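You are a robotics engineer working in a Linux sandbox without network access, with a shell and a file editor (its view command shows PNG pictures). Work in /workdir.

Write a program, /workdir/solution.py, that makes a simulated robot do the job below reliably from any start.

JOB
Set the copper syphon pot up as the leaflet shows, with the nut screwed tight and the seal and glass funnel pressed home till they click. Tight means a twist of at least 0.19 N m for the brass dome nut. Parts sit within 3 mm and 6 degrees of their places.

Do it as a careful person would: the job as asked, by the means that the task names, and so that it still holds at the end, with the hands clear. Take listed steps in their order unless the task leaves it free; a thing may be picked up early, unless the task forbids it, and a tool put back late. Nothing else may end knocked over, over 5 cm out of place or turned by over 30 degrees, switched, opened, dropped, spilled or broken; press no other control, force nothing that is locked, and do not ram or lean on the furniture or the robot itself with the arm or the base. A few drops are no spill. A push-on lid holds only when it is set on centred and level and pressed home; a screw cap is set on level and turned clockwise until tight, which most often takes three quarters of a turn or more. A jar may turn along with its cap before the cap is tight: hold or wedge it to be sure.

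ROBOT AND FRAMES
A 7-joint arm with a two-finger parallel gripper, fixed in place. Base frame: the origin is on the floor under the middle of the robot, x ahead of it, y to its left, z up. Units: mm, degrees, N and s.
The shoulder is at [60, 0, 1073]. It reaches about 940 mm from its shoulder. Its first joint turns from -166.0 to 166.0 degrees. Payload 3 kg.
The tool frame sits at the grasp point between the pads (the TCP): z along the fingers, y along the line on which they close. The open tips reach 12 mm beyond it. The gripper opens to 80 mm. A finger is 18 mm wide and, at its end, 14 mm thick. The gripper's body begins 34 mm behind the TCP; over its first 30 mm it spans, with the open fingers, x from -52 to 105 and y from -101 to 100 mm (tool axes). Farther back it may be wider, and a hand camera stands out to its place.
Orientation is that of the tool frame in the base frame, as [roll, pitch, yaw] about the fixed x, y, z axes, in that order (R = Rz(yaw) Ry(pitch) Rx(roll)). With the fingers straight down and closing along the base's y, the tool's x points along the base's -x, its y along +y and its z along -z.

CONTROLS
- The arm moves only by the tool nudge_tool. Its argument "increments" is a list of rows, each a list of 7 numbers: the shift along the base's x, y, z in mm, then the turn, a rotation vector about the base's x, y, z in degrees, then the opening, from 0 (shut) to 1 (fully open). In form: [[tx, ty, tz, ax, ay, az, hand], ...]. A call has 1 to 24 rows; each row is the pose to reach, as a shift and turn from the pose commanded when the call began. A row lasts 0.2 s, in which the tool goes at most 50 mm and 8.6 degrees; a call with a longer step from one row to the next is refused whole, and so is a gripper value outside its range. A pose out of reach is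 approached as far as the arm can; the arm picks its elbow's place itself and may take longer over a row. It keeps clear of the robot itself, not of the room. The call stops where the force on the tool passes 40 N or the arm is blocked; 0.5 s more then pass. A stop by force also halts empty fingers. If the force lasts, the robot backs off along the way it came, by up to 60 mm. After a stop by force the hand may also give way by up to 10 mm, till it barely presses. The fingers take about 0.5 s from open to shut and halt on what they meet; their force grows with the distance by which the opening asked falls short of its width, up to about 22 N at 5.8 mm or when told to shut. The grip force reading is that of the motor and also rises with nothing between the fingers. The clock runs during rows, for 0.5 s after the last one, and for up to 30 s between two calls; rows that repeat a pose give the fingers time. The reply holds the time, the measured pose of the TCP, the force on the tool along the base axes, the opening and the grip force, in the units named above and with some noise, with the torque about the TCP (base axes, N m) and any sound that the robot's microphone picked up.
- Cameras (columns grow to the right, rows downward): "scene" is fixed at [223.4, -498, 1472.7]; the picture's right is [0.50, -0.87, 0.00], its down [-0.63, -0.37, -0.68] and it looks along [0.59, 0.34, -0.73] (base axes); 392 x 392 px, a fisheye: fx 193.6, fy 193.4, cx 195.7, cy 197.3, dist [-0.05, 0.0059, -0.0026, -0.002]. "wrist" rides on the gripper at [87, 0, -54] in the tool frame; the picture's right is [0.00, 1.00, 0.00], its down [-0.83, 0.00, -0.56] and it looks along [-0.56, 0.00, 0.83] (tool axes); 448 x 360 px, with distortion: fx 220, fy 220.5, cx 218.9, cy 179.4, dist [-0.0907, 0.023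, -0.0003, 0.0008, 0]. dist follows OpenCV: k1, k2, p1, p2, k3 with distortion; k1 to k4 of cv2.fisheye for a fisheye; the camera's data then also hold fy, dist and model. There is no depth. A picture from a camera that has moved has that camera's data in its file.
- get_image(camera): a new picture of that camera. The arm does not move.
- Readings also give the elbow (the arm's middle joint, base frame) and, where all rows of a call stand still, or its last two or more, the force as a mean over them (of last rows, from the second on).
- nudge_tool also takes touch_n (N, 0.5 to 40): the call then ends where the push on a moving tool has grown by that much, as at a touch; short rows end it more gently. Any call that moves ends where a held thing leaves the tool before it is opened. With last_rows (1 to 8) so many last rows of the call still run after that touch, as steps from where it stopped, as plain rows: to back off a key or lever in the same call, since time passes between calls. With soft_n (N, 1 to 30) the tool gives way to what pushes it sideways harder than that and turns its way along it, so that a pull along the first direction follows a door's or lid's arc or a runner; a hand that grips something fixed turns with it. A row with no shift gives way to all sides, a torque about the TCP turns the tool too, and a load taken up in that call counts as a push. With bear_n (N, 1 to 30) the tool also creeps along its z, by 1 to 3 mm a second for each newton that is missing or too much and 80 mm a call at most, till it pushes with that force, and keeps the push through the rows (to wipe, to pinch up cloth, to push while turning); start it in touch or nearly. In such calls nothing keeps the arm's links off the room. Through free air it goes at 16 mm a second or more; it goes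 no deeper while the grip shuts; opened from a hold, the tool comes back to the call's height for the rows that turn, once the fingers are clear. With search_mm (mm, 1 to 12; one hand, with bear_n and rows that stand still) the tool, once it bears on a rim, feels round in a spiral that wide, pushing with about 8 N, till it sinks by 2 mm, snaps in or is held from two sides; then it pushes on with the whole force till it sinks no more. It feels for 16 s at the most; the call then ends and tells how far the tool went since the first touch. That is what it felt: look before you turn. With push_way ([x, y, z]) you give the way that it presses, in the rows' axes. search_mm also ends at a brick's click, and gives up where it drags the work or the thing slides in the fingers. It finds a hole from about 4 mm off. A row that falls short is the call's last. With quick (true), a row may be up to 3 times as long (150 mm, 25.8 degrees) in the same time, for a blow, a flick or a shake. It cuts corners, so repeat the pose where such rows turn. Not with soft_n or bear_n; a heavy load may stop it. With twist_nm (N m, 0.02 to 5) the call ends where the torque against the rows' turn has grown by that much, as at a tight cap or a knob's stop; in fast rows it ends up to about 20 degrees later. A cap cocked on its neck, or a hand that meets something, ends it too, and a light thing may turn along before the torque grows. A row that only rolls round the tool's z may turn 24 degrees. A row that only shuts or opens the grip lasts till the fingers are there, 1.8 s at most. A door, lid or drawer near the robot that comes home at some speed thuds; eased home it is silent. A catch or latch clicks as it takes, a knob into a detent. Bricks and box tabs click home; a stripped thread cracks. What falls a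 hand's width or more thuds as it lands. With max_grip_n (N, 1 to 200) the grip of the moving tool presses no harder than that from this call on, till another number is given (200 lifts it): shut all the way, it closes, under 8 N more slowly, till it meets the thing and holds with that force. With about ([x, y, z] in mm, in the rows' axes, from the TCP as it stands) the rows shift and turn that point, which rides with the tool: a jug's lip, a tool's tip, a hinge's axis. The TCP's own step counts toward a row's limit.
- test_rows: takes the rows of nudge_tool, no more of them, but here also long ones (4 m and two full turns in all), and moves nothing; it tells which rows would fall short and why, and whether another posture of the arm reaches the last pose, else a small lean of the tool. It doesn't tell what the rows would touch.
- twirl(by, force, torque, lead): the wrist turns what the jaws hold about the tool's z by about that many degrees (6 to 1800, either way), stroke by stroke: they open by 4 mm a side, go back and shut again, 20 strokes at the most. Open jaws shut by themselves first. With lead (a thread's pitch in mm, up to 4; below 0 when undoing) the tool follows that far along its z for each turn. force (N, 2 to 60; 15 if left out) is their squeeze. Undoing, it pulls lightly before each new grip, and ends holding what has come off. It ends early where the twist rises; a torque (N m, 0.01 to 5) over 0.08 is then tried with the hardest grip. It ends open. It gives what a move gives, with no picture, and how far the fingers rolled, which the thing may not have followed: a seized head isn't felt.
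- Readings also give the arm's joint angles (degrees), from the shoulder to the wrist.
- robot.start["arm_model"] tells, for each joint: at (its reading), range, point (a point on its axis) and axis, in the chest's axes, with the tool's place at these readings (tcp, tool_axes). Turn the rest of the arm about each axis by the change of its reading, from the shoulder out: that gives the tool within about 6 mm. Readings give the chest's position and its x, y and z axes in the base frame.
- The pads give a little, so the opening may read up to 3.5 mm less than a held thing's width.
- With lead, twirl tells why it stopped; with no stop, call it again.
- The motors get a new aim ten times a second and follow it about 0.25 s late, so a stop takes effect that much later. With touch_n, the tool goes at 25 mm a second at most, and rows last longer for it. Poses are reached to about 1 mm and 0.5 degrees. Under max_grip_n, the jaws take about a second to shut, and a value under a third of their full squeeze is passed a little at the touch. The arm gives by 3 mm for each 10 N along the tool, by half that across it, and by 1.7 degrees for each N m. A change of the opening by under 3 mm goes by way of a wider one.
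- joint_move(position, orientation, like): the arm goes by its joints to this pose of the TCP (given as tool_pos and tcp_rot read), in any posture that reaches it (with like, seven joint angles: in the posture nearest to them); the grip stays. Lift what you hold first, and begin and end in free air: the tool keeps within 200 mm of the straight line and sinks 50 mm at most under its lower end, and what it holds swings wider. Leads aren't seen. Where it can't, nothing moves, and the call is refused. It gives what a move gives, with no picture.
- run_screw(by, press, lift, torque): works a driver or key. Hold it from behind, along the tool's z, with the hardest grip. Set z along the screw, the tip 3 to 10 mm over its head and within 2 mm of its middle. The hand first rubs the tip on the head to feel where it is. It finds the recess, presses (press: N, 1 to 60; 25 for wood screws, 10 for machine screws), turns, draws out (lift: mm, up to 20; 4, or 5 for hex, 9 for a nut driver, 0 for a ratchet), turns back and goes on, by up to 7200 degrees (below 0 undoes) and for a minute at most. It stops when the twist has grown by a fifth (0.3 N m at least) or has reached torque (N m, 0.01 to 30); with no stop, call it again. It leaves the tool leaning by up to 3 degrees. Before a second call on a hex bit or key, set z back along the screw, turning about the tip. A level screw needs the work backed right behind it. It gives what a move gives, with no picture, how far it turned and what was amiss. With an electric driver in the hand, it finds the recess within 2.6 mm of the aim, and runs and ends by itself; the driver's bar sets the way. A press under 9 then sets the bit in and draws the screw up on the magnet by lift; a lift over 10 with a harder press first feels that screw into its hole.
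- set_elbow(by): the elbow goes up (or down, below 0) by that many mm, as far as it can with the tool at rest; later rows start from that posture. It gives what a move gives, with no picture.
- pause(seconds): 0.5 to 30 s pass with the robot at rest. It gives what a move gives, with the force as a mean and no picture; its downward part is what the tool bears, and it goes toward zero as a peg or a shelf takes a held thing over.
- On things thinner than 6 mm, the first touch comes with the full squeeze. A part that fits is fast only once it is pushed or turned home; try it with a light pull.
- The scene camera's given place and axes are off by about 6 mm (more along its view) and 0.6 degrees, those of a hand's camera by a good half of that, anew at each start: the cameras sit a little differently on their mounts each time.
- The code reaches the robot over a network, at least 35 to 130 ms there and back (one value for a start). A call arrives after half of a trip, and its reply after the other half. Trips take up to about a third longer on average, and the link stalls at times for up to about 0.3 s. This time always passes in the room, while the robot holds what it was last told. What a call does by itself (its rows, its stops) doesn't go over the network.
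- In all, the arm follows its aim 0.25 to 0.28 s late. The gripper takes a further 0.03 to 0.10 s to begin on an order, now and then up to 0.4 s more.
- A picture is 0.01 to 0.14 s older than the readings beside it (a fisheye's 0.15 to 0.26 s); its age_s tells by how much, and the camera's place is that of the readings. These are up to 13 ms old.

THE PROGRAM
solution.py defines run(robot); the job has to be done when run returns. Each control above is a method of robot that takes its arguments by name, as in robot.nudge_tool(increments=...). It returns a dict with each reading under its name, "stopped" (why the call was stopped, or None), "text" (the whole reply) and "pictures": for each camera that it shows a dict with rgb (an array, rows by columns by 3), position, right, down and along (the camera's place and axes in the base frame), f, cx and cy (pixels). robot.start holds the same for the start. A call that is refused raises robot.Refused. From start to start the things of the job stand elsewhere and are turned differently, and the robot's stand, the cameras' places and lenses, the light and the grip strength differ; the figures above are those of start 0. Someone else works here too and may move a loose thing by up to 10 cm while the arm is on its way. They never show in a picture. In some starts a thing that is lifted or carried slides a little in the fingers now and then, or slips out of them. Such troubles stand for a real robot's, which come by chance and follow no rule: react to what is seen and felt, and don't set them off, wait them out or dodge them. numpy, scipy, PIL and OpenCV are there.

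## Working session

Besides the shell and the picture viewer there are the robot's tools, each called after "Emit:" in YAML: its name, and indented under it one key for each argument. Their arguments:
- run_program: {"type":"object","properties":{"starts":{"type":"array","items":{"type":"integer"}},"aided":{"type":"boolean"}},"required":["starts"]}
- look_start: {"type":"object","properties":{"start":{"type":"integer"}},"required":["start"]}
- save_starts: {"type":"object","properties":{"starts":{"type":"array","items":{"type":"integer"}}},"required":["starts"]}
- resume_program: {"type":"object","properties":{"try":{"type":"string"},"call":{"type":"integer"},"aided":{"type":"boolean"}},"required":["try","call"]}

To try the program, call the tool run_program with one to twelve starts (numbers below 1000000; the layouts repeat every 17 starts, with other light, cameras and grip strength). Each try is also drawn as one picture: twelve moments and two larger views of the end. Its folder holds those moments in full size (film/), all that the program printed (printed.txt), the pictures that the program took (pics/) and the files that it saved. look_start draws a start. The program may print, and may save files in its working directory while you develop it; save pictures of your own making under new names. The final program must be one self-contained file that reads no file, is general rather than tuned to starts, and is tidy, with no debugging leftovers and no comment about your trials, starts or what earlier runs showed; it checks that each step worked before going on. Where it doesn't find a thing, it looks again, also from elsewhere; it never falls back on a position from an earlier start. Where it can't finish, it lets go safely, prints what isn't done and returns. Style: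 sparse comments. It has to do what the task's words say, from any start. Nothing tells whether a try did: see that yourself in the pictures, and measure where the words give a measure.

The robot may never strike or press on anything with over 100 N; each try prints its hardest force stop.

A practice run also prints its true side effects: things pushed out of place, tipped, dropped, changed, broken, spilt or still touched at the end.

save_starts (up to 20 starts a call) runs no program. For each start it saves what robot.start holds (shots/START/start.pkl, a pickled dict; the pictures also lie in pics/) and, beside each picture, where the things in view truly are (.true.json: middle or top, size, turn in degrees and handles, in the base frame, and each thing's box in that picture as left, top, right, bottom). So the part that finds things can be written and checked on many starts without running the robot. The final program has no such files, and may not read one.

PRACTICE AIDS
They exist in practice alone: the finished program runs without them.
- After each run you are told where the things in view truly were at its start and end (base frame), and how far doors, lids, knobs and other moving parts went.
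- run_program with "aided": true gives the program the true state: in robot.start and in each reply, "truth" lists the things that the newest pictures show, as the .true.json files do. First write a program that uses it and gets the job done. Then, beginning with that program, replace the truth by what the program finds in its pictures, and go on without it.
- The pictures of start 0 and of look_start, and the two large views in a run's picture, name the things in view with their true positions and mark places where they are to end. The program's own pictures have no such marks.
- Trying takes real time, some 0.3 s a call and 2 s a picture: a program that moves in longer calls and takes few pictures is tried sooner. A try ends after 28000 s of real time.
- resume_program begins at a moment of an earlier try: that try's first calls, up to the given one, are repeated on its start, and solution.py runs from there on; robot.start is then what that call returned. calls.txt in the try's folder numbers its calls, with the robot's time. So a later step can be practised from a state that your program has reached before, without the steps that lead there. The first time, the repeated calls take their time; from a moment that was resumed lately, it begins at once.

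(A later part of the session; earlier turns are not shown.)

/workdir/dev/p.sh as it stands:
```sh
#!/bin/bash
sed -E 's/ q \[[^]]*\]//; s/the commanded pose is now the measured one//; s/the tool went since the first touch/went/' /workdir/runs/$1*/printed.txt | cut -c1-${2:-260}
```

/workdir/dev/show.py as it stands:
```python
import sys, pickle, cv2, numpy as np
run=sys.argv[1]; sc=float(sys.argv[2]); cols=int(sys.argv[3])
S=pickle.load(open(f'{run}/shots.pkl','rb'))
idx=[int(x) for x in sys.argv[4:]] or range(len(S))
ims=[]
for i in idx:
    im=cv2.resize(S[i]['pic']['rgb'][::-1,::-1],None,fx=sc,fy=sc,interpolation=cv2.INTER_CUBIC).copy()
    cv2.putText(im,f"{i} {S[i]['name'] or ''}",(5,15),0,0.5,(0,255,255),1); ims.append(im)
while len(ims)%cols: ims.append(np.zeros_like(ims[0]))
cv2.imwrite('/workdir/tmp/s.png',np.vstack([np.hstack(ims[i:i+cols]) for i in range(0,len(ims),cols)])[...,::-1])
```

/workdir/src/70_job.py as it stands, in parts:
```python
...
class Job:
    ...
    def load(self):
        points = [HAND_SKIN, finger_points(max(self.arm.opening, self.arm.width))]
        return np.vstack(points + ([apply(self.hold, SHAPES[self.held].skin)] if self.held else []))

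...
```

Emit:
run_program:
  starts: [0]
  aided: true

```text
start 0: the program ran to its end; ended at 585 s after 306 calls; force stops 0; side effects: vac paddle is still touched; picture: runs/019_start0/film.png
truly, at the start (base frame, mm): copper spirit burner middle [637.0, 396.0, 769.0], turned -35.0 degrees; white wick holder middle [415.0, 712.0, 775.0], turned -25.0 degrees; steel snuffer middle [492.0, 338.0, 761.0], turned -68.0 degrees; steel windscreen middle [672.0, 263.0, 777.0], turned -36.0 degrees; copper fork arm middle [318.0, 610.0, 754.0], turned -32.0 degrees; collared glass globe middle [491.0, 700.0, 818.0], turned -25.0 degrees; white cloth filter middle [347.0, 750.0, 803.0], turned -25.0 degrees; copper syphon lid middle [757.0, 378.0, 764.0], turned -56.0 degrees; round handled stirrer middle [470.0, 763.0, 823.0], turned -25.0 degrees; brass dome nut middle [420.0, 578.0, 761.0], turned -54.0 degrees; red rubber seal middle [451.0, 400.0, 760.0], turned -37.0 degrees; small glass funnel middle [415.0, 771.0, 877.0], turned -25.0 degrees; walnut syphon stand middle [535.0, 493.0, 854.0], turned -45.0 degrees; beech drying board middle [442.0, 736.0, 810.0], turned -25.0 degrees
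truly, at the end (base frame, mm): copper spirit burner middle [637.0, 396.0, 769.0], turned -35.0 degrees; steel windscreen middle [672.0, 263.0, 777.0], turned -36.0 degrees; copper fork arm middle [522.0, 503.0, 944.0], turned -47.0 degrees; collared glass globe middle [545.0, 478.0, 905.0], turned -94.0 degrees; copper syphon lid middle [545.0, 478.0, 1089.0], turned -33.0 degrees; round handled stirrer middle [527.0, 406.0, 1240.0], turned 135.0 degrees; small glass funnel middle [545.0, 478.0, 977.0], turned -45.0 degrees
truly, parts that move: dial turns from 0 (shut) to 355 (open) degrees: 0 at the start, 0 to 0 on the way, 0 at the end
d [-0.6  0.3  4.9] [544.9, 478.1, 1076.0] F [-0.03, -0.09, 0.03] M [0.01, 0.04, -0.03] w 21.0 q [25, 18, 22, 98, -9, 53, 7] 
   truth white cloth filter [545.0, 477.0, 1025.0] -45.0 0 [977.0, 1072.0]
   truth white cloth filter [545.0, 477.0, 1025.0] -45.0 0 [977.0, 1072.0]
===== lid call 253
   truth copper syphon lid [757.0, 378.0, 764.0] -56.0 0 [750.0, 778.0]
[263] at grasp [757. 378. 779.] [757.2, 377.9, 779.3] F [0.1, 0.1, 0.2] M [0.0, -0.02, -0.01] w 33.8 q [23, 62, 8, 68, -14, 38, 13] 
[264] shut [757.1, 377.9, 779.1] F [0.01, 0.06, 0.08] M [0.01, 0.0, 0.01] w 16.1 q [23, 62, 8, 68, -14, 38, 13] 
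[266] lifted [-0.15 -0.4  -0.7 ] [754.9, 378.0, 817.1] F [-0.15, -0.4, -0.7] M [0.03, 0.02, -0.01] w 16.1 q [22, 58, 9, 71, -13, 40, 13] 
   truth copper syphon lid [755.0, 378.0, 802.0] -56.0 0 [788.0, 817.0]
[269] hover [545.5, 477.8, 1131.3] F [0.0, 0.1, -0.6] M [0.01, 0.0, -0.03] w 16.1 q [26, 16, 21, 93, -7, 60, 3] 
   truth copper syphon lid [546.0, 478.0, 1117.0] -33.0 0 [1102.0, 1131.0]
   truth small glass funnel [545.0, 478.0, 977.0] -45.0 0 [872.0, 1082.0]
[276] entry [ 545.   478.1 1106.1] [544.9, 478.1, 1119.6] F [0.3, 0.0, 0.3] M [-0.01, -0.01, -0.03] w 16.1 q [26, 16, 21, 94, -7, 58, 3] 
   truth copper syphon lid [545.0, 478.0, 1105.0] -33.0 0 [1090.0, 1119.0]
[279] felt [-0.8  0.2 -1.8] [ 0.01 -0.18 -0.18] [544.2, 478.4, 1104.3] F [0.01, -0.18, -0.18] M [0.0, 0.0, -0.01] w 16.1 q [26, 17, 21, 96, -7, 56, 4] 
   truth copper syphon lid [544.0, 479.0, 1089.0] -33.0 0 [1075.0, 1104.0]
[282] opened [-0.8  0.3 -1.8] [544.2, 478.4, 1104.3] F [0.25, 0.06, 0.08] M [0.0, 0.02, 0.0] w 24.1 q [26, 17, 21, 96, -7, 56, 4] 
   truth copper syphon lid [545.0, 478.0, 1089.0] -33.0 0 [1075.0, 1104.0]
   truth copper syphon lid [545.0, 478.0, 1089.0] -33.0 0 [1075.0, 1104.0]
===== stirrer call 285
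   truth round handled stirrer [470.0, 763.0, 823.0] -25.0 0 [753.0, 893.0]
[297] at grasp [464.1 761.4 885.1] [464.3, 761.3, 884.6] F [-0.1, 1.2, -0.3] M [0.02, -0.03, -0.01] w 22.3 q [60, 64, 13, 56, -74, 48, 95] 
[298] shut [464.2, 761.4, 885.4] F [0.37, -0.01, 0.34] M [0.0, -0.05, 0.0] w 4.0 q [60, 64, 13, 56, -74, 48, 95] 
[300] lifted [ 0.17 -0.21 -0.15] [462.6, 762.9, 923.4] F [0.17, -0.21, -0.15] M [0.0, 0.0, -0.01] w 4.0 q [60, 61, 14, 57, -72, 50, 93] 
   truth round handled stirrer [472.0, 765.0, 861.0] 15.0 3 [790.0, 931.0]
[306] TROUBLE no clear way [533.2, 399.2, 1302.1] F [-0.3, -0.4, 0.4] M [0.0, 0.01, 0.04] w 4.0 q [23, 21, 1, 66, 49, 108, -100]
```

```bash
cd /workdir; dev/p.sh 019 300 | head -150
```

```text
===== fork arm call 3
   truth copper fork arm [318.0, 610.0, 754.0] -32.0 0 [750.0, 759.0]
[12] at grasp [298.4 622.2 764. ] [298.1, 622.3, 763.5] F [0.7, -0.3, 0.1] M [-0.01, -0.03, 0.0] w 80.1 
[13] shut [298.2, 622.2, 763.5] F [-0.03, -0.13, 0.17] M [-0.04, -0.03, 0.03] w 67.4 
[15] lifted [-0.18 -0.17 -1.21] [298.5, 622.1, 808.9] F [-0.18, -0.17, -1.21] M [0.02, 0.05, 0.04] w 67.4 
   truth copper fork arm [318.0, 610.0, 800.0] -32.0 0 [795.0, 804.0]
[17] hover [508.6, 519.3, 991.4] F [-0.4, -0.7, -1.0] M [0.02, 0.06, -0.03] w 67.4 
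   truth copper fork arm [525.0, 503.0, 983.0] -45.0 0 [978.0, 987.0]
   truth walnut syphon stand [535.0, 493.0, 854.0] -45.0 0 [750.0, 959.0]
[22] entry [508.2 519.6 953.5] [508.2, 519.7, 981.0] F [0.8, 0.5, -2.3] M [0.01, 0.01, 0.0] w 67.4 
   truth copper fork arm [524.0, 503.0, 972.0] -45.0 0 [967.0, 977.0]
[25] felt [-0.5 -0.2  0.9] [ 0.14  0.34 -1.3 ] [507.7, 519.4, 954.6] F [0.14, 0.34, -1.3] M [0.04, 0.01, 0.0] w 67.4 
   truth copper fork arm [524.0, 503.0, 946.0] -46.0 0 [941.0, 951.0]
[28] opened [-1.3 -0.8  1.2] [506.9, 518.8, 954.7] F [0.03, 0.19, -0.26] M [0.01, 0.0, 0.01] w 76.5 
   truth copper fork arm [524.0, 504.0, 936.0] -45.0 16 [916.0, 957.0]
   truth copper fork arm [524.0, 504.0, 936.0] -45.0 16 [916.0, 957.0]
===== nut call 31
   truth brass dome nut [420.0, 578.0, 761.0] -54.0 0 [750.0, 772.0]
[43] at grasp [420. 578. 765.] [420.0, 577.8, 764.8] F [0.0, 0.1, -0.2] M [0.0, -0.03, -0.02] w 43.6 
[44] shut [419.9, 577.9, 764.8] F [-0.11, -0.15, 0.02] M [-0.03, -0.02, -0.01] w 24.9 
[46] lifted [-0.07  0.11 -0.42] [419.6, 577.3, 810.9] F [-0.07, 0.11, -0.42] M [-0.01, 0.0, 0.0] w 24.9 
   truth brass dome nut [420.0, 577.0, 807.0] -54.0 0 [796.0, 818.0]
[48] hover [495.6, 535.0, 993.6] F [-0.7, -0.1, -0.9] M [-0.01, -0.02, 0.0] w 24.9 
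   truth brass dome nut [496.0, 535.0, 990.0] -22.0 0 [979.0, 1001.0]
   truth walnut syphon stand [535.0, 493.0, 854.0] -45.0 0 [750.0, 959.0]
[55] entry [493.9 534.  963.8] [493.8, 534.4, 982.5] F [0.2, 0.2, -0.8] M [0.02, 0.0, -0.02] w 24.9 
   truth brass dome nut [494.0, 534.0, 979.0] -21.0 0 [968.0, 990.0]
[58] felt [0.4 0.1 8.6] [ 1.09 -2.59 -1.3 ] [494.3, 534.1, 972.4] F [1.09, -2.59, -1.3] M [0.02, -0.02, 0.03] w 24.9 
   truth brass dome nut [494.0, 534.0, 967.0] -22.0 0 [956.0, 978.0]
[60] bear 5 [0.4 0.2 8.6] [494.3, 534.2, 972.4] F [-0.11, -4.1, 4.35] M [0.0, 0.06, -0.03] w 24.9 
   truth brass dome nut [494.0, 534.0, 967.0] -22.0 0 [956.0, 978.0]
   truth copper fork arm [524.0, 504.0, 936.0] -45.0 16 [916.0, 956.0]
[62] turned [0.2 0.  8.2] [494.1, 534.0, 972.0] F [0.0, -6.6, 6.3] M [-0.02, 0.0, -0.02] w 24.9 
   truth brass dome nut [494.0, 534.0, 967.0] -141.0 0 [956.0, 978.0]
   truth copper fork arm [524.0, 504.0, 936.0] -45.0 16 [916.0, 956.0]
[65] eased [0.6 0.6 8.3] [494.5, 534.6, 972.1] F [0.05, -6.21, 2.76] M [-0.03, 0.11, -0.04] w 24.9 
[67] eased [0.1 0.6 8.2] [494.0, 534.6, 972.0] F [0.34, -5.92, 0.49] M [0.0, 0.11, -0.02] w 24.9 
[69] twirl [-0.6  0.6  4.6] [179.0, -0.1, 123.2] [493.3, 534.6, 968.4] F [0.06, -0.21, 0.01] M [0.01, 0.01, 0.04] w 39.7 fingers rolled: 1060.0 | strokes: 7
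   truth brass dome nut [493.0, 535.0, 963.0] -121.0 0 [952.0, 974.0]
   truth copper fork arm [523.0, 504.0, 940.0] -46.0 9 [926.0, 954.0]
   truth walnut syphon stand [534.0, 493.0, 854.0] -46.0 0 [750.0, 959.0]
[71] twirl [-0.9  0.4  2. ] [-179.6, 1.1, -147.7] [493.0, 534.4, 965.8] F [-0.27, 0.05, 0.19] M [0.0, 0.01, 0.0] w 39.7 fingers rolled: 1020.0 | strokes: 8 | stopped: the twist at the wrist rose to the torque asked for
   truth brass dome nut [493.0, 535.0, 960.0] -40.0 0 [949.0, 971.0]
   truth copper fork arm [522.0, 503.0, 944.0] -47.0 0 [940.0, 949.0]
   truth walnut syphon stand [534.0, 493.0, 854.0] -46.0 0 [750.0, 959.0]
[73] opened [-0.9  0.4  2. ] [493.0, 534.4, 965.8] F [0.1, -0.14, 0.02] M [-0.03, -0.01, -0.01] w 33.9 
   truth brass dome nut [493.0, 535.0, 960.0] -40.0 0 [949.0, 971.0]
   truth brass dome nut [493.0, 535.0, 960.0] -40.0 0 [949.0, 971.0]
===== globe call 76
   truth collared glass globe [491.0, 700.0, 818.0] -25.0 0 [762.0, 874.0]
[89] at grasp [491. 700. 878.] [491.2, 699.5, 877.5] F [0.6, -0.8, 0.2] M [-0.01, 0.02, 0.04] w 73.8 
[90] shut [491.4, 699.7, 877.8] F [0.06, -0.01, 0.09] M [-0.01, -0.02, 0.02] w 54.6 
[92] lifted [-0.02  0.11 -1.71] [489.5, 700.4, 938.1] F [-0.02, 0.11, -1.71] M [-0.02, 0.02, 0.02] w 54.6 
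   truth collared glass globe [489.0, 701.0, 878.0] -25.0 0 [822.0, 935.0]
[95] hover [606.5, 414.8, 977.3] F [-0.5, -0.9, -2.1] M [0.01, 0.0, 0.0] w 54.6 
   truth collared glass globe [606.0, 415.0, 918.0] -95.0 1 [861.0, 974.0]
   truth copper fork arm [522.0, 503.0, 944.0] -47.0 0 [940.0, 949.0]
[98] slid in [546.1, 477.9, 976.6] F [0.6, 0.0, -1.7] M [0.0, 0.01, -0.01] w 54.6 
[104] entry [544.  478.8 964.8] [543.9, 478.0, 977.0] F [0.1, 0.3, -1.9] M [-0.02, 0.01, 0.02] w 54.6 
   truth collared glass globe [544.0, 478.0, 917.0] -95.0 0 [861.0, 973.0]
[107] felt [0.2 0.6 0. ] [0.33 0.27 0.05] [543.9, 478.0, 964.9] F [0.33, 0.27, 0.05] M [0.0, 0.03, 0.0] w 54.6 
   truth collared glass globe [544.0, 478.0, 905.0] -95.0 0 [849.0, 961.0]
[110] opened [-0.1 -0.8  0.1] [543.9, 478.0, 964.9] F [0.04, -0.12, -0.25] M [-0.01, 0.01, 0.0] w 64.3 
   truth collared glass globe [544.0, 478.0, 905.0] -95.0 0 [849.0, 961.0]
   truth collared glass globe [544.0, 478.0, 905.0] -95.0 0 [849.0, 961.0]
===== seal call 113
   truth red rubber seal [451.0, 400.0, 760.0] -37.0 0 [750.0, 770.0]
[126] at grasp [451. 400. 774.] [450.7, 399.4, 774.0] F [-0.7, -0.1, 0.0] M [-0.04, 0.0, 0.0] w 60.3 
[127] shut [450.7, 399.5, 773.9] F [-0.18, 0.02, -0.01] M [0.02, 0.02, 0.0] w 40.3 
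[129] lifted [-0.19  0.02 -0.17] [450.5, 398.4, 812.9] F [-0.19, 0.02, -0.17] M [0.02, 0.0, 0.03] w 40.3 
   truth red rubber seal [451.0, 399.0, 800.0] -37.0 1 [789.0, 810.0]
[131] hover [542.7, 478.9, 1005.7] F [-0.2, -0.7, 0.3] M [-0.01, 0.03, 0.0] w 40.3 
   truth red rubber seal [544.0, 479.0, 993.0] -35.0 0 [982.0, 1003.0]
   truth collared glass globe [544.0, 478.0, 905.0] -95.0 0 [849.0, 961.0]
[138] entry [543.5 477.7 974.9] [544.1, 476.7, 992.9] F [0.0, 0.5, 0.5] M [-0.03, 0.03, -0.02] w 40.3 
   truth red rubber seal [544.0, 477.0, 979.0] -35.0 0 [969.0, 990.0]
[141] felt [-0.8 -0.1  5.9] [-0.05  0.07 -0.3 ] [542.8, 477.6, 980.7] F [-0.05, 0.07, -0.3] M [-0.03, -0.02, 0.01] w 40.3 
   truth red rubber seal [543.0, 478.0, 967.0] -34.0 0 [957.0, 978.0]
[143] bear 5 [ 0.5  0.3 -1.3] [544.0, 478.0, 973.6] F [0.58, -0.06, 3.01] M [0.05, -0.03, -0.02] w 40.3 heard: snap
   truth red rubber seal [544.0, 478.0, 960.0] -34.0 0 [950.0, 970.0]
[145] bear 9 [ 0.5  0.3 -1.3] [544.0, 478.0, 973.6] F [0.71, -0.83, 8.37] M [0.02, 0.03, 0.03] w 40.3 
   truth red rubber seal [544.0, 478.0, 960.0] -34.0 0 [950.0, 970.0]
[147] bear 13 [ 0.6  0.4 -1.4] [544.1, 478.1, 973.5] F [-0.37, -1.89, 12.44] M [0.03, 0.05, 0.04] w 40.3 
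   truth red rubber seal [544.0, 478.0, 960.0] -34.0 0 [950.0, 970.0]
[149] bear 17 [ 0.7  0.5 -1.4] [544.2, 478.2, 973.5] F [-1.14, -2.81, 16.76] M [-0.04, 0.09, 0.11] w 40.3 
   truth red rubber seal [544.0, 479.0, 960.0] -34.0 0 [950.0, 970.0]
[151] bear 22 [ 0.8  1.3 -1.5] [544.3, 479.0, 973.4] F [-1.3, -3.3, 21.32] M [-0.03, 0.12, 0.05] w 40.3 
   truth red rubber seal [545.0, 479.0, 960.0] -34.0 0 [950.0, 970.0]
[153] bear 28 [ 1.   1.3 -1.6] [544.5, 479.0, 973.3] F [-0.93, -3.71, 27.09] M [0.02, 0.19, 0.11] w 40.3 
   truth red rubber seal [545.0, 479.0, 960.0] -34.0 0 [950.0, 970.0]
[156] eased [ 1.   1.4 -1.6] [544.5, 479.1, 973.3] F [1.29, -1.15, 14.59] M [0.12, 0.02, 0.04] w 40.3 
[158] eased [ 0.6  1.3 -1.6] [544.1, 479.0, 973.3] F [2.61, 0.84, 6.57] M [0.06, -0.04, -0.04] w 40.3 
[160] eased [ 0.5  1.2 -1.5] [544.0, 478.9, 973.4] F [0.99, -0.27, 5.09] M [0.07, -0.1, -0.05] w 40.3 
[162] eased [ 0.4  1.2 -1.5] [543.9, 478.9, 973.4] F [1.71, 0.9, 2.75] M [0.1, -0.09, -0.07] w 40.3 
[164] eased [ 0.4  0.7 -1.4] [543.9, 478.4, 973.5] F [2.14, 2.07, 1.98] M [0.13, -0.09, 0.0] w 40.3 
[165] opened [ 0.4  0.7 -1.4] [543.9, 478.4, 973.5] F [0.23, 0.03, 0.71] M [0.01, 0.0, -0.01] w 50.2 
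   truth red rubber seal [545.0, 479.0, 960.0] -33.0 0 [950.0, 970.0]
   truth red rubber seal [545.0, 479.0, 960.0] -33.0 0 [950.0, 970.0]
===== funnel call 168
   truth small glass funnel [415.0, 771.0, 877.0] -25.0 0 [772.0, 982.0]
[178] at grasp [415. 771. 972.] [414.7, 770.9, 972.3] F [-0.2, -0.3, 0.2] M [0.04, 0.03, -0.03] w 80.0 
[179] shut [414.6, 770.9, 972.2] F [0.02, 0.12, -0.14] M [0.01, -0.03, -0.03] w 71.2 
[181] lifted [-0.04  0.19 -1.09] [414.8, 770.8, 1087.9] F [-0.04, 0.19, -1.09] M [0.03, -0.03, 0.0] w 71.2 
   truth small glass funnel [415.0, 771.0, 993.0] -25.0 0 [888.0, 1098.0]
[183] hover [541.5, 479.7, 1190.4] F [0.5, 1.0, -1.1] M [-0.05, -0.01, -0.03] w 71.2 
   truth small glass funnel [542.0, 480.0, 1095.0] -45.0 0 [990.0, 1200.0]
   truth red rubber seal [545.0, 479.0, 960.0] -33.0 0 [950.0, 970.0]
[189] entry [ 545.   478.6 1072.2] [544.7, 478.4, 1178.6] F [0.8, 0.7, -0.3] M [-0.01, 0.01, -0.01] w 71.2 
   truth small glass funnel [545.0, 478.0, 1083.0] -45.0 0 [978.0, 1188.0]
[194] felt [ 0.6 -0.7  1.3] [ 0.12 -0.14 -0.12] [545.6, 477.9, 1073.5] F [0.12, -0.14, -0.12] M [0.0, 0.0, 0.03] w 71.2 
   truth small glass funnel [546.0, 478.0, 978.0] -45.0 0 [873.0, 1083.0]
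[196] bear 5 [ 0.3 -0.4  0. ] [545.3, 478.2, 1072.2] F [-0.13, -0.03, 3.13] M [0.03, 0.0, 0.0] w 71.2 heard: snap
   truth small glass funnel [546.0, 478.0, 977.0] -45.0 0 [872.0, 1082.0]
[198] bear 9 [ 0.2 -0.4  0. ] [545.2, 478.2, 1072.2] F [-0.2, -0.46, 7.29] M [-0.08, -0.01, 0.04] w 71.2 
   truth small glass funnel [546.0, 478.0, 977.0] -45.0 0 [872.0, 1082.0]
[200] bear 13 [ 0.2 -0.5  0. ] [545.2, 478.1, 1072.2] F [-0.16, -0.65, 11.35] M [-0.04, 0.06, 0.02] w 71.2 
   truth small glass funnel [546.0, 478.0, 977.0] -45.0 0 [872.0, 1082.0]
[202] bear 17 [ 0.2 -0.4  0. ] [545.2, 478.2, 1072.2] F [-0.28, -1.0, 15.24] M [-0.07, 0.07, 0.05] w 71.2 
   truth small glass funnel [546.0, 478.0, 977.0] -45.0 0 [872.0, 1082.0]
[204] bear 22 [ 0.4 -0.3 -0.1] [545.4, 478.3, 1072.1] F [-0.29, -1.14, 20.28] M [-0.08, 0.04, 0.05] w 71.2 
   truth small glass funnel [546.0, 478.0, 977.0] -45.0 0 [872.0, 1082.0]
[206] bear 28 [ 0.3 -0.5 -0.7] [545.3, 478.1, 1071.5] F [0.47, -0.67, 25.83] M [0.02, -0.04, -0.01] w 71.2 heard: pop
   truth small glass funnel [546.0, 478.0, 977.0] -45.0 0 [872.0, 1082.0]
[209] eased [ 0.2 -0.6 -0.7] [545.2, 478.0, 1071.5] F [1.66, 0.97, 16.09] M [0.07, -0.12, -0.03] w 71.2 
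[211] eased [ 0.4 -0.5 -0.7] [545.4, 478.1, 1071.5] F [-0.02, 0.39, 8.61] M [0.12, -0.11, -0.01] w 71.2 
[213] eased [ 0.7 -0.8 -0.6] [545.7, 477.8, 1071.6] F [-0.23, 0.99, 4.02] M [0.11, -0.06, 0.0] w 71.2 
[215] eased [ 0.9 -1.2 -0.8] [545.9, 477.4, 1071.4] F [-0.02, 1.34, 2.83] M [0.16, -0.03, 0.02] w 71.2 
[217] eased [ 0.8 -1.1 -0.8] [545.8, 477.5, 1071.4] F [-0.16, 0.54, 2.64] M [0.11, -0.05, 0.01] w 71.2 
[218] opened [ 0.8 -1.  -0.8] [545.8, 477.6, 1071.4] F [0.01, -0.24, 0.15] M [-0.02, 0.0, 0.0] w 79.7 
   truth small glass funnel [545.0, 478.0, 977.0] -45.0 0 [872.0, 1082.0]
   truth small glass funnel [545.0, 478.0, 977.0] -45.0 0 [872.0, 1082.0]
===== filter call 221
   truth white cloth filter [347.0, 750.0, 803.0] -25.0 0 [755.0, 850.0]
[234] at grasp [347. 750. 854.] [346.9, 750.3, 854.0] F [0.0, 0.0, 0.4] M [0.01, 0.0, -0.01] w 31.2 
[235] shut [346.9, 750.3, 854.1] F [-0.04, -0.01, 0.31] M [-0.01, 0.04, 0.0] w 12.8 
[237] lifted [ 0.09 -0.06 -0.17] [347.8, 749.4, 897.9] F [0.09, -0.06, -0.17] M [0.0, -0.02, -0.01] w 12.8 
   truth white cloth filter [348.0, 750.0, 846.0] -25.0 0 [799.0, 894.0]
[240] hover [546.9, 475.0, 1201.6] F [-0.5, 0.8, -0.3] M [0.0, 0.02, -0.01] w 12.8 
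   truth white cloth filter [547.0, 476.0, 1150.0] -45.0 0 [1102.0, 1198.0]
   truth small glass funnel [545.0, 478.0, 977.0] -45.0 0 [872.0, 1082.0]
[244] entry [ 545.5  477.8 1071.1] [545.7, 477.9, 1089.4] F [-0.2, 1.1, -0.2] M [-0.01, -0.04, 0.02] w 12.8 
   truth white cloth filter [546.0, 478.0, 1038.0] -45.0 0 [990.0, 1085.0]
[247] felt [0.1 0.4 5.2] [ 0.01 -0.32  0.28] [545.5, 478.2, 1076.3] F [0.01, -0.32, 0.28] M [-0.03, -0.05, -0.01] w 12.8 
   truth white cloth filter [546.0, 478.0, 1025.0] -45.0 0 [977.0, 1072.0]
[250] opened [-0.6  0.3  4.9] [544.9, 478.1, 1076.0] F [-0.03, -0.09, 0.03] M [0.01, 0.04, -0.03] w 21.0 
   truth white cloth filter [545.0, 477.0, 1025.0] -45.0 0 [977.0, 1072.0]
   truth white cloth filter [545.0, 477.0, 1025.0] -45.0 0 [977.0, 1072.0]
===== lid call 253
   truth copper syphon lid [757.0, 378.0, 764.0] -56.0 0 [750.0, 778.0]
[263] at grasp [757. 378. 779.] [757.2, 377.9, 779.3] F [0.1, 0.1, 0.2] M [0.0, -0.02, -0.01] w 33.8 
```

View /workdir/runs/019_start0/film.png

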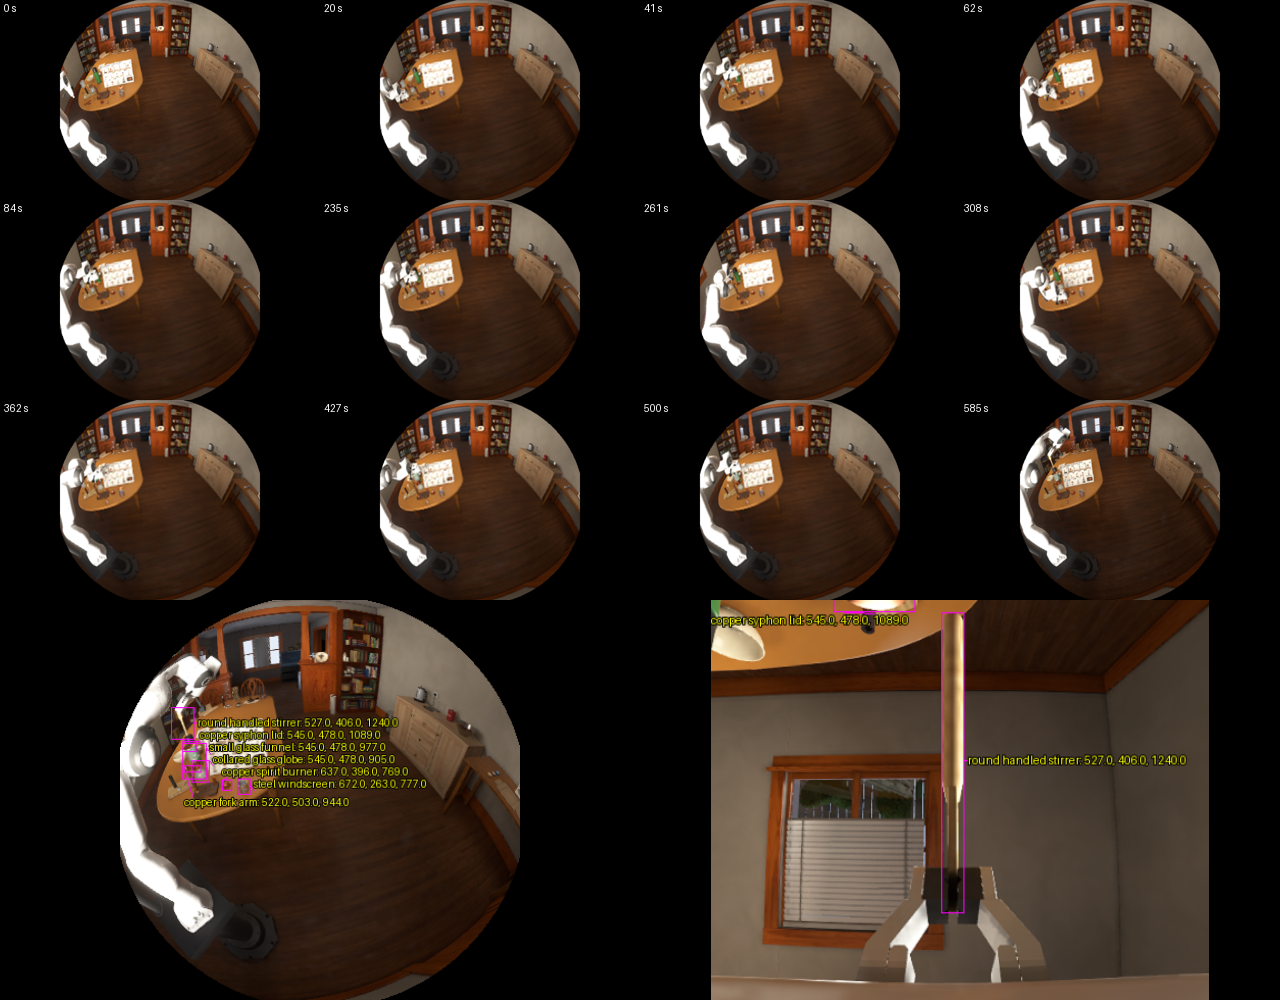

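```bash
cd /workdir; cat dev/geo.py; python3 - <<'E'
import numpy as np,glob,pickle
for f in sorted(glob.glob('runs/*/cal.npy')): print(f,np.load(f).round(2))
for f in sorted(glob.glob('runs/*/shots.pkl')): print(f,len(pickle.load(open(f,'rb'))))
for s in range(17):
    d=pickle.load(open(f'shots/{s}/start.pkl','rb')); p=d['pictures']['wrist']
    print(s,d['tool_pos'],d['tcp_rot'],d['chest position'],p['f'],p['cx'],p['cy'],p['dist'],p['rgb'].shape, p['rgb'].mean((0,1)).round())
E
time python3 dev/ba.py runs/019_start0; python3 dev/ba.py runs/016_start0
```

```text
import numpy as np, cv2, pickle
def K(p): return np.array([[p['f'],0,p['cx']],[0,p['fy'],p['cy']],[0,0,1.]])
def Rc(p): return np.array([p['right'],p['down'],p['along']])
def rays(p, uv):
    n=cv2.undistortPointsIter(np.array(uv,float).reshape(-1,1,2),K(p),np.array(p['dist']),None,None,(3,30,1e-9)).reshape(-1,2)
    d=np.c_[n,np.ones(len(n))]@Rc(p); return d/np.linalg.norm(d,axis=1)[:,None]
def proj(p,X):
    c=(np.array(X,float).reshape(-1,3)-p['position'])@Rc(p).T
    return cv2.projectPoints(c,np.zeros(3),np.zeros(3),K(p),np.array(p['dist']))[0].reshape(-1,2)
def tri(obs):
    A=np.zeros((3,3));b=np.zeros(3)
    for p,uv in obs:
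        d=rays(p,uv)[0];M=np.eye(3)-np.outer(d,d);A+=M;b+=M@p['position']
    return np.linalg.solve(A,b)
def unflip(x,y,sc): return (447-((x+.5)/sc-.5),359-((y+.5)/sc-.5))
def uvz(X): return np.array([(X[0]+X[1])/2**.5,(X[0]-X[1])/2**.5,X[2]])
runs/005_start0/cal.npy [ 0.21  1.09 -4.63 -0.08 -0.48 -0.08]
runs/003_start0/shots.pkl 5
runs/004_start9/shots.pkl 12
runs/005_start0/shots.pkl 23
runs/006_start12/shots.pkl 16
runs/007_start15/shots.pkl 0
runs/008_start15/shots.pkl 12
runs/010_start0/shots.pkl 0
runs/011_start0/shots.pkl 9
runs/012_start0/shots.pkl 25
runs/013_start0/shots.pkl 6
runs/014_start0/shots.pkl 10
runs/015_start0/shots.pkl 10
runs/016_start0/shots.pkl 22
runs/017_start0/shots.pkl 2
runs/018_start0/shots.pkl 62
runs/019_start0/shots.pkl 68
0 [208.8, 500.3, 1043.2] [180.0, 0.0, -180.0] [-0.1, -0.0, 1072.8] 220.0 218.9 179.4 [-0.0907  0.023  -0.0003  0.0008  0.    ] (360, 448, 3) [126. 100.  72.]
1 [27.5, 463.0, 1104.6] [180.0, 0.0, 180.0] [-0.0, 0.0, 1073.1] 220.0 218.9 179.4 [-0.0907  0.023  -0.0003  0.0008  0.    ] (360, 448, 3) [114.  91.  72.]
2 [371.8, 385.4, 1093.8] [-180.0, 0.0, -180.0] [0.1, -0.0, 1072.8] 220.0 218.9 179.4 [-0.0907  0.023  -0.0003  0.0008  0.    ] (360, 448, 3) [153. 123.  90.]
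3 [418.6, -7.9, 1106.6] [180.0, 0.0, 180.0] [0.1, -0.0, 1072.9] 220.0 218.9 179.4 [-0.0907  0.023  -0.0003  0.0008  0.    ] (360, 448, 3) [104.  82.  66.]
4 [415.2, 109.8, 1059.8] [180.0, 0.0, 180.0] [0.1, -0.1, 1072.9] 220.0 218.9 179.4 [-0.0907  0.023  -0.0003  0.0008  0.    ] (360, 448, 3) [88. 70. 54.]
5 [482.6, 224.7, 1033.7] [180.0, 0.0, -180.0] [-0.0, -0.0, 1073.0] 220.0 218.9 179.4 [-0.0907  0.023  -0.0003  0.0008  0.    ] (360, 448, 3) [133.  98.  68.]
6 [450.8, 85.4, 1032.9] [180.0, 0.0, -180.0] [-0.1, 0.2, 1073.0] 220.0 218.9 179.4 [-0.0907  0.023  -0.0003  0.0008  0.    ] (360, 448, 3) [127.  90.  61.]
7 [26.9, 544.2, 1100.4] [180.0, 0.0, -180.0] [0.1, 0.0, 1072.9] 220.0 218.9 179.4 [-0.0907  0.023  -0.0003  0.0008  0.    ] (360, 448, 3) [126.  94.  66.]
8 [340.4, 444.4, 1068.2] [-180.0, 0.0, -180.0] [-0.1, -0.1, 1073.0] 220.0 218.9 179.4 [-0.0907  0.023  -0.0003  0.0008  0.    ] (360, 448, 3) [115.  87.  60.]
9 [388.1, 403.7, 1064.1] [180.0, 0.0, -180.0] [0.0, 0.0, 1073.0] 220.0 218.9 179.4 [-0.0907  0.023  -0.0003  0.0008  0.    ] (360, 448, 3) [127.  96.  65.]
10 [214.7, 384.2, 1109.5] [-180.0, 0.0, -180.0] [-0.0, -0.0, 1073.1] 220.0 218.9 179.4 [-0.0907  0.023  -0.0003  0.0008  0.    ] (360, 448, 3) [99. 78. 60.]
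11 [233.5, 335.3, 1055.3] [-180.0, 0.0, 180.0] [0.0, -0.0, 1073.0] 220.0 218.9 179.4 [-0.0907  0.023  -0.0003  0.0008  0.    ] (360, 448, 3) [129.  96.  68.]
12 [436.5, 312.1, 1112.5] [-180.0, 0.0, 180.0] [-0.2, 0.1, 1073.0] 220.0 218.9 179.4 [-0.0907  0.023  -0.0003  0.0008  0.    ] (360, 448, 3) [141. 107.  76.]
13 [357.8, 430.4, 1052.4] [180.0, 0.0, 180.0] [0.1, -0.0, 1073.0] 220.0 218.9 179.4 [-0.0907  0.023  -0.0003  0.0008  0.    ] (360, 448, 3) [85. 63. 40.]
14 [393.2, 133.9, 1040.9] [180.0, 0.0, -179.9] [0.0, 0.1, 1073.1] 220.0 218.9 179.4 [-0.0907  0.023  -0.0003  0.0008  0.    ] (360, 448, 3) [117.  87.  65.]
15 [402.8, 283.1, 1062.4] [180.0, 0.0, -179.9] [0.1, -0.0, 1073.0] 220.0 218.9 179.4 [-0.0907  0.023  -0.0003  0.0008  0.    ] (360, 448, 3) [129.  93.  66.]
16 [376.0, 275.6, 1018.7] [180.0, 0.0, -180.0] [-0.0, -0.1, 1073.0] 220.0 218.9 179.4 [-0.0907  0.023  -0.0003  0.0008  0.    ] (360, 448, 3) [125.  98.  68.]
[ 0.52  2.26 -4.67 -0.09 -0.4  -0.1 ] [0.04 0.03 0.02 0.   0.   0.  ] 168031 0.119
[ 0.98  1.55 -4.15 -0.11 -0.33 -0.1 ] [0.04 0.03 0.02 0.   0.   0.  ] 163533 0.15
[ 0.75  1.94 -4.21 -0.06 -0.41 -0.08] [0.04 0.03 0.02 0.   0.   0.  ] 167990 0.119
[-0.95 -0.92 -0.59 -0.06 -0.56  0.03] [0.11 0.63 1.04 0.01 0.02 0.03] 17929 0.149
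[ 0.07  0.82 -2.76 -0.04 -0.51  0.35] [0.09 0.57 0.96 0.01 0.02 0.03] 17943 0.165
[-1.05 -0.64 -1.64 -0.08 -0.57 -0.01] [0.1  0.61 1.   0.01 0.02 0.03] 17938 0.155/workdir/dev/ba.py:28: RuntimeWarning: invalid value encountered in divide
  return 220*(na*db).sum(1)/np.sqrt((na**2).sum(1)+(nb**2).sum(1))

real	4m0.596s
user	7m5.727s
sys	0m6.459s
/workdir/dev/ba.py:28: RuntimeWarning: invalid value encountered in divide
  return 220*(na*db).sum(1)/np.sqrt((na**2).sum(1)+(nb**2).sum(1))
```

```bash
cd /workdir; python3 dev/show.py runs/019_start0 0.72 6 $(seq 0 35)
```

```text
(no output)
```

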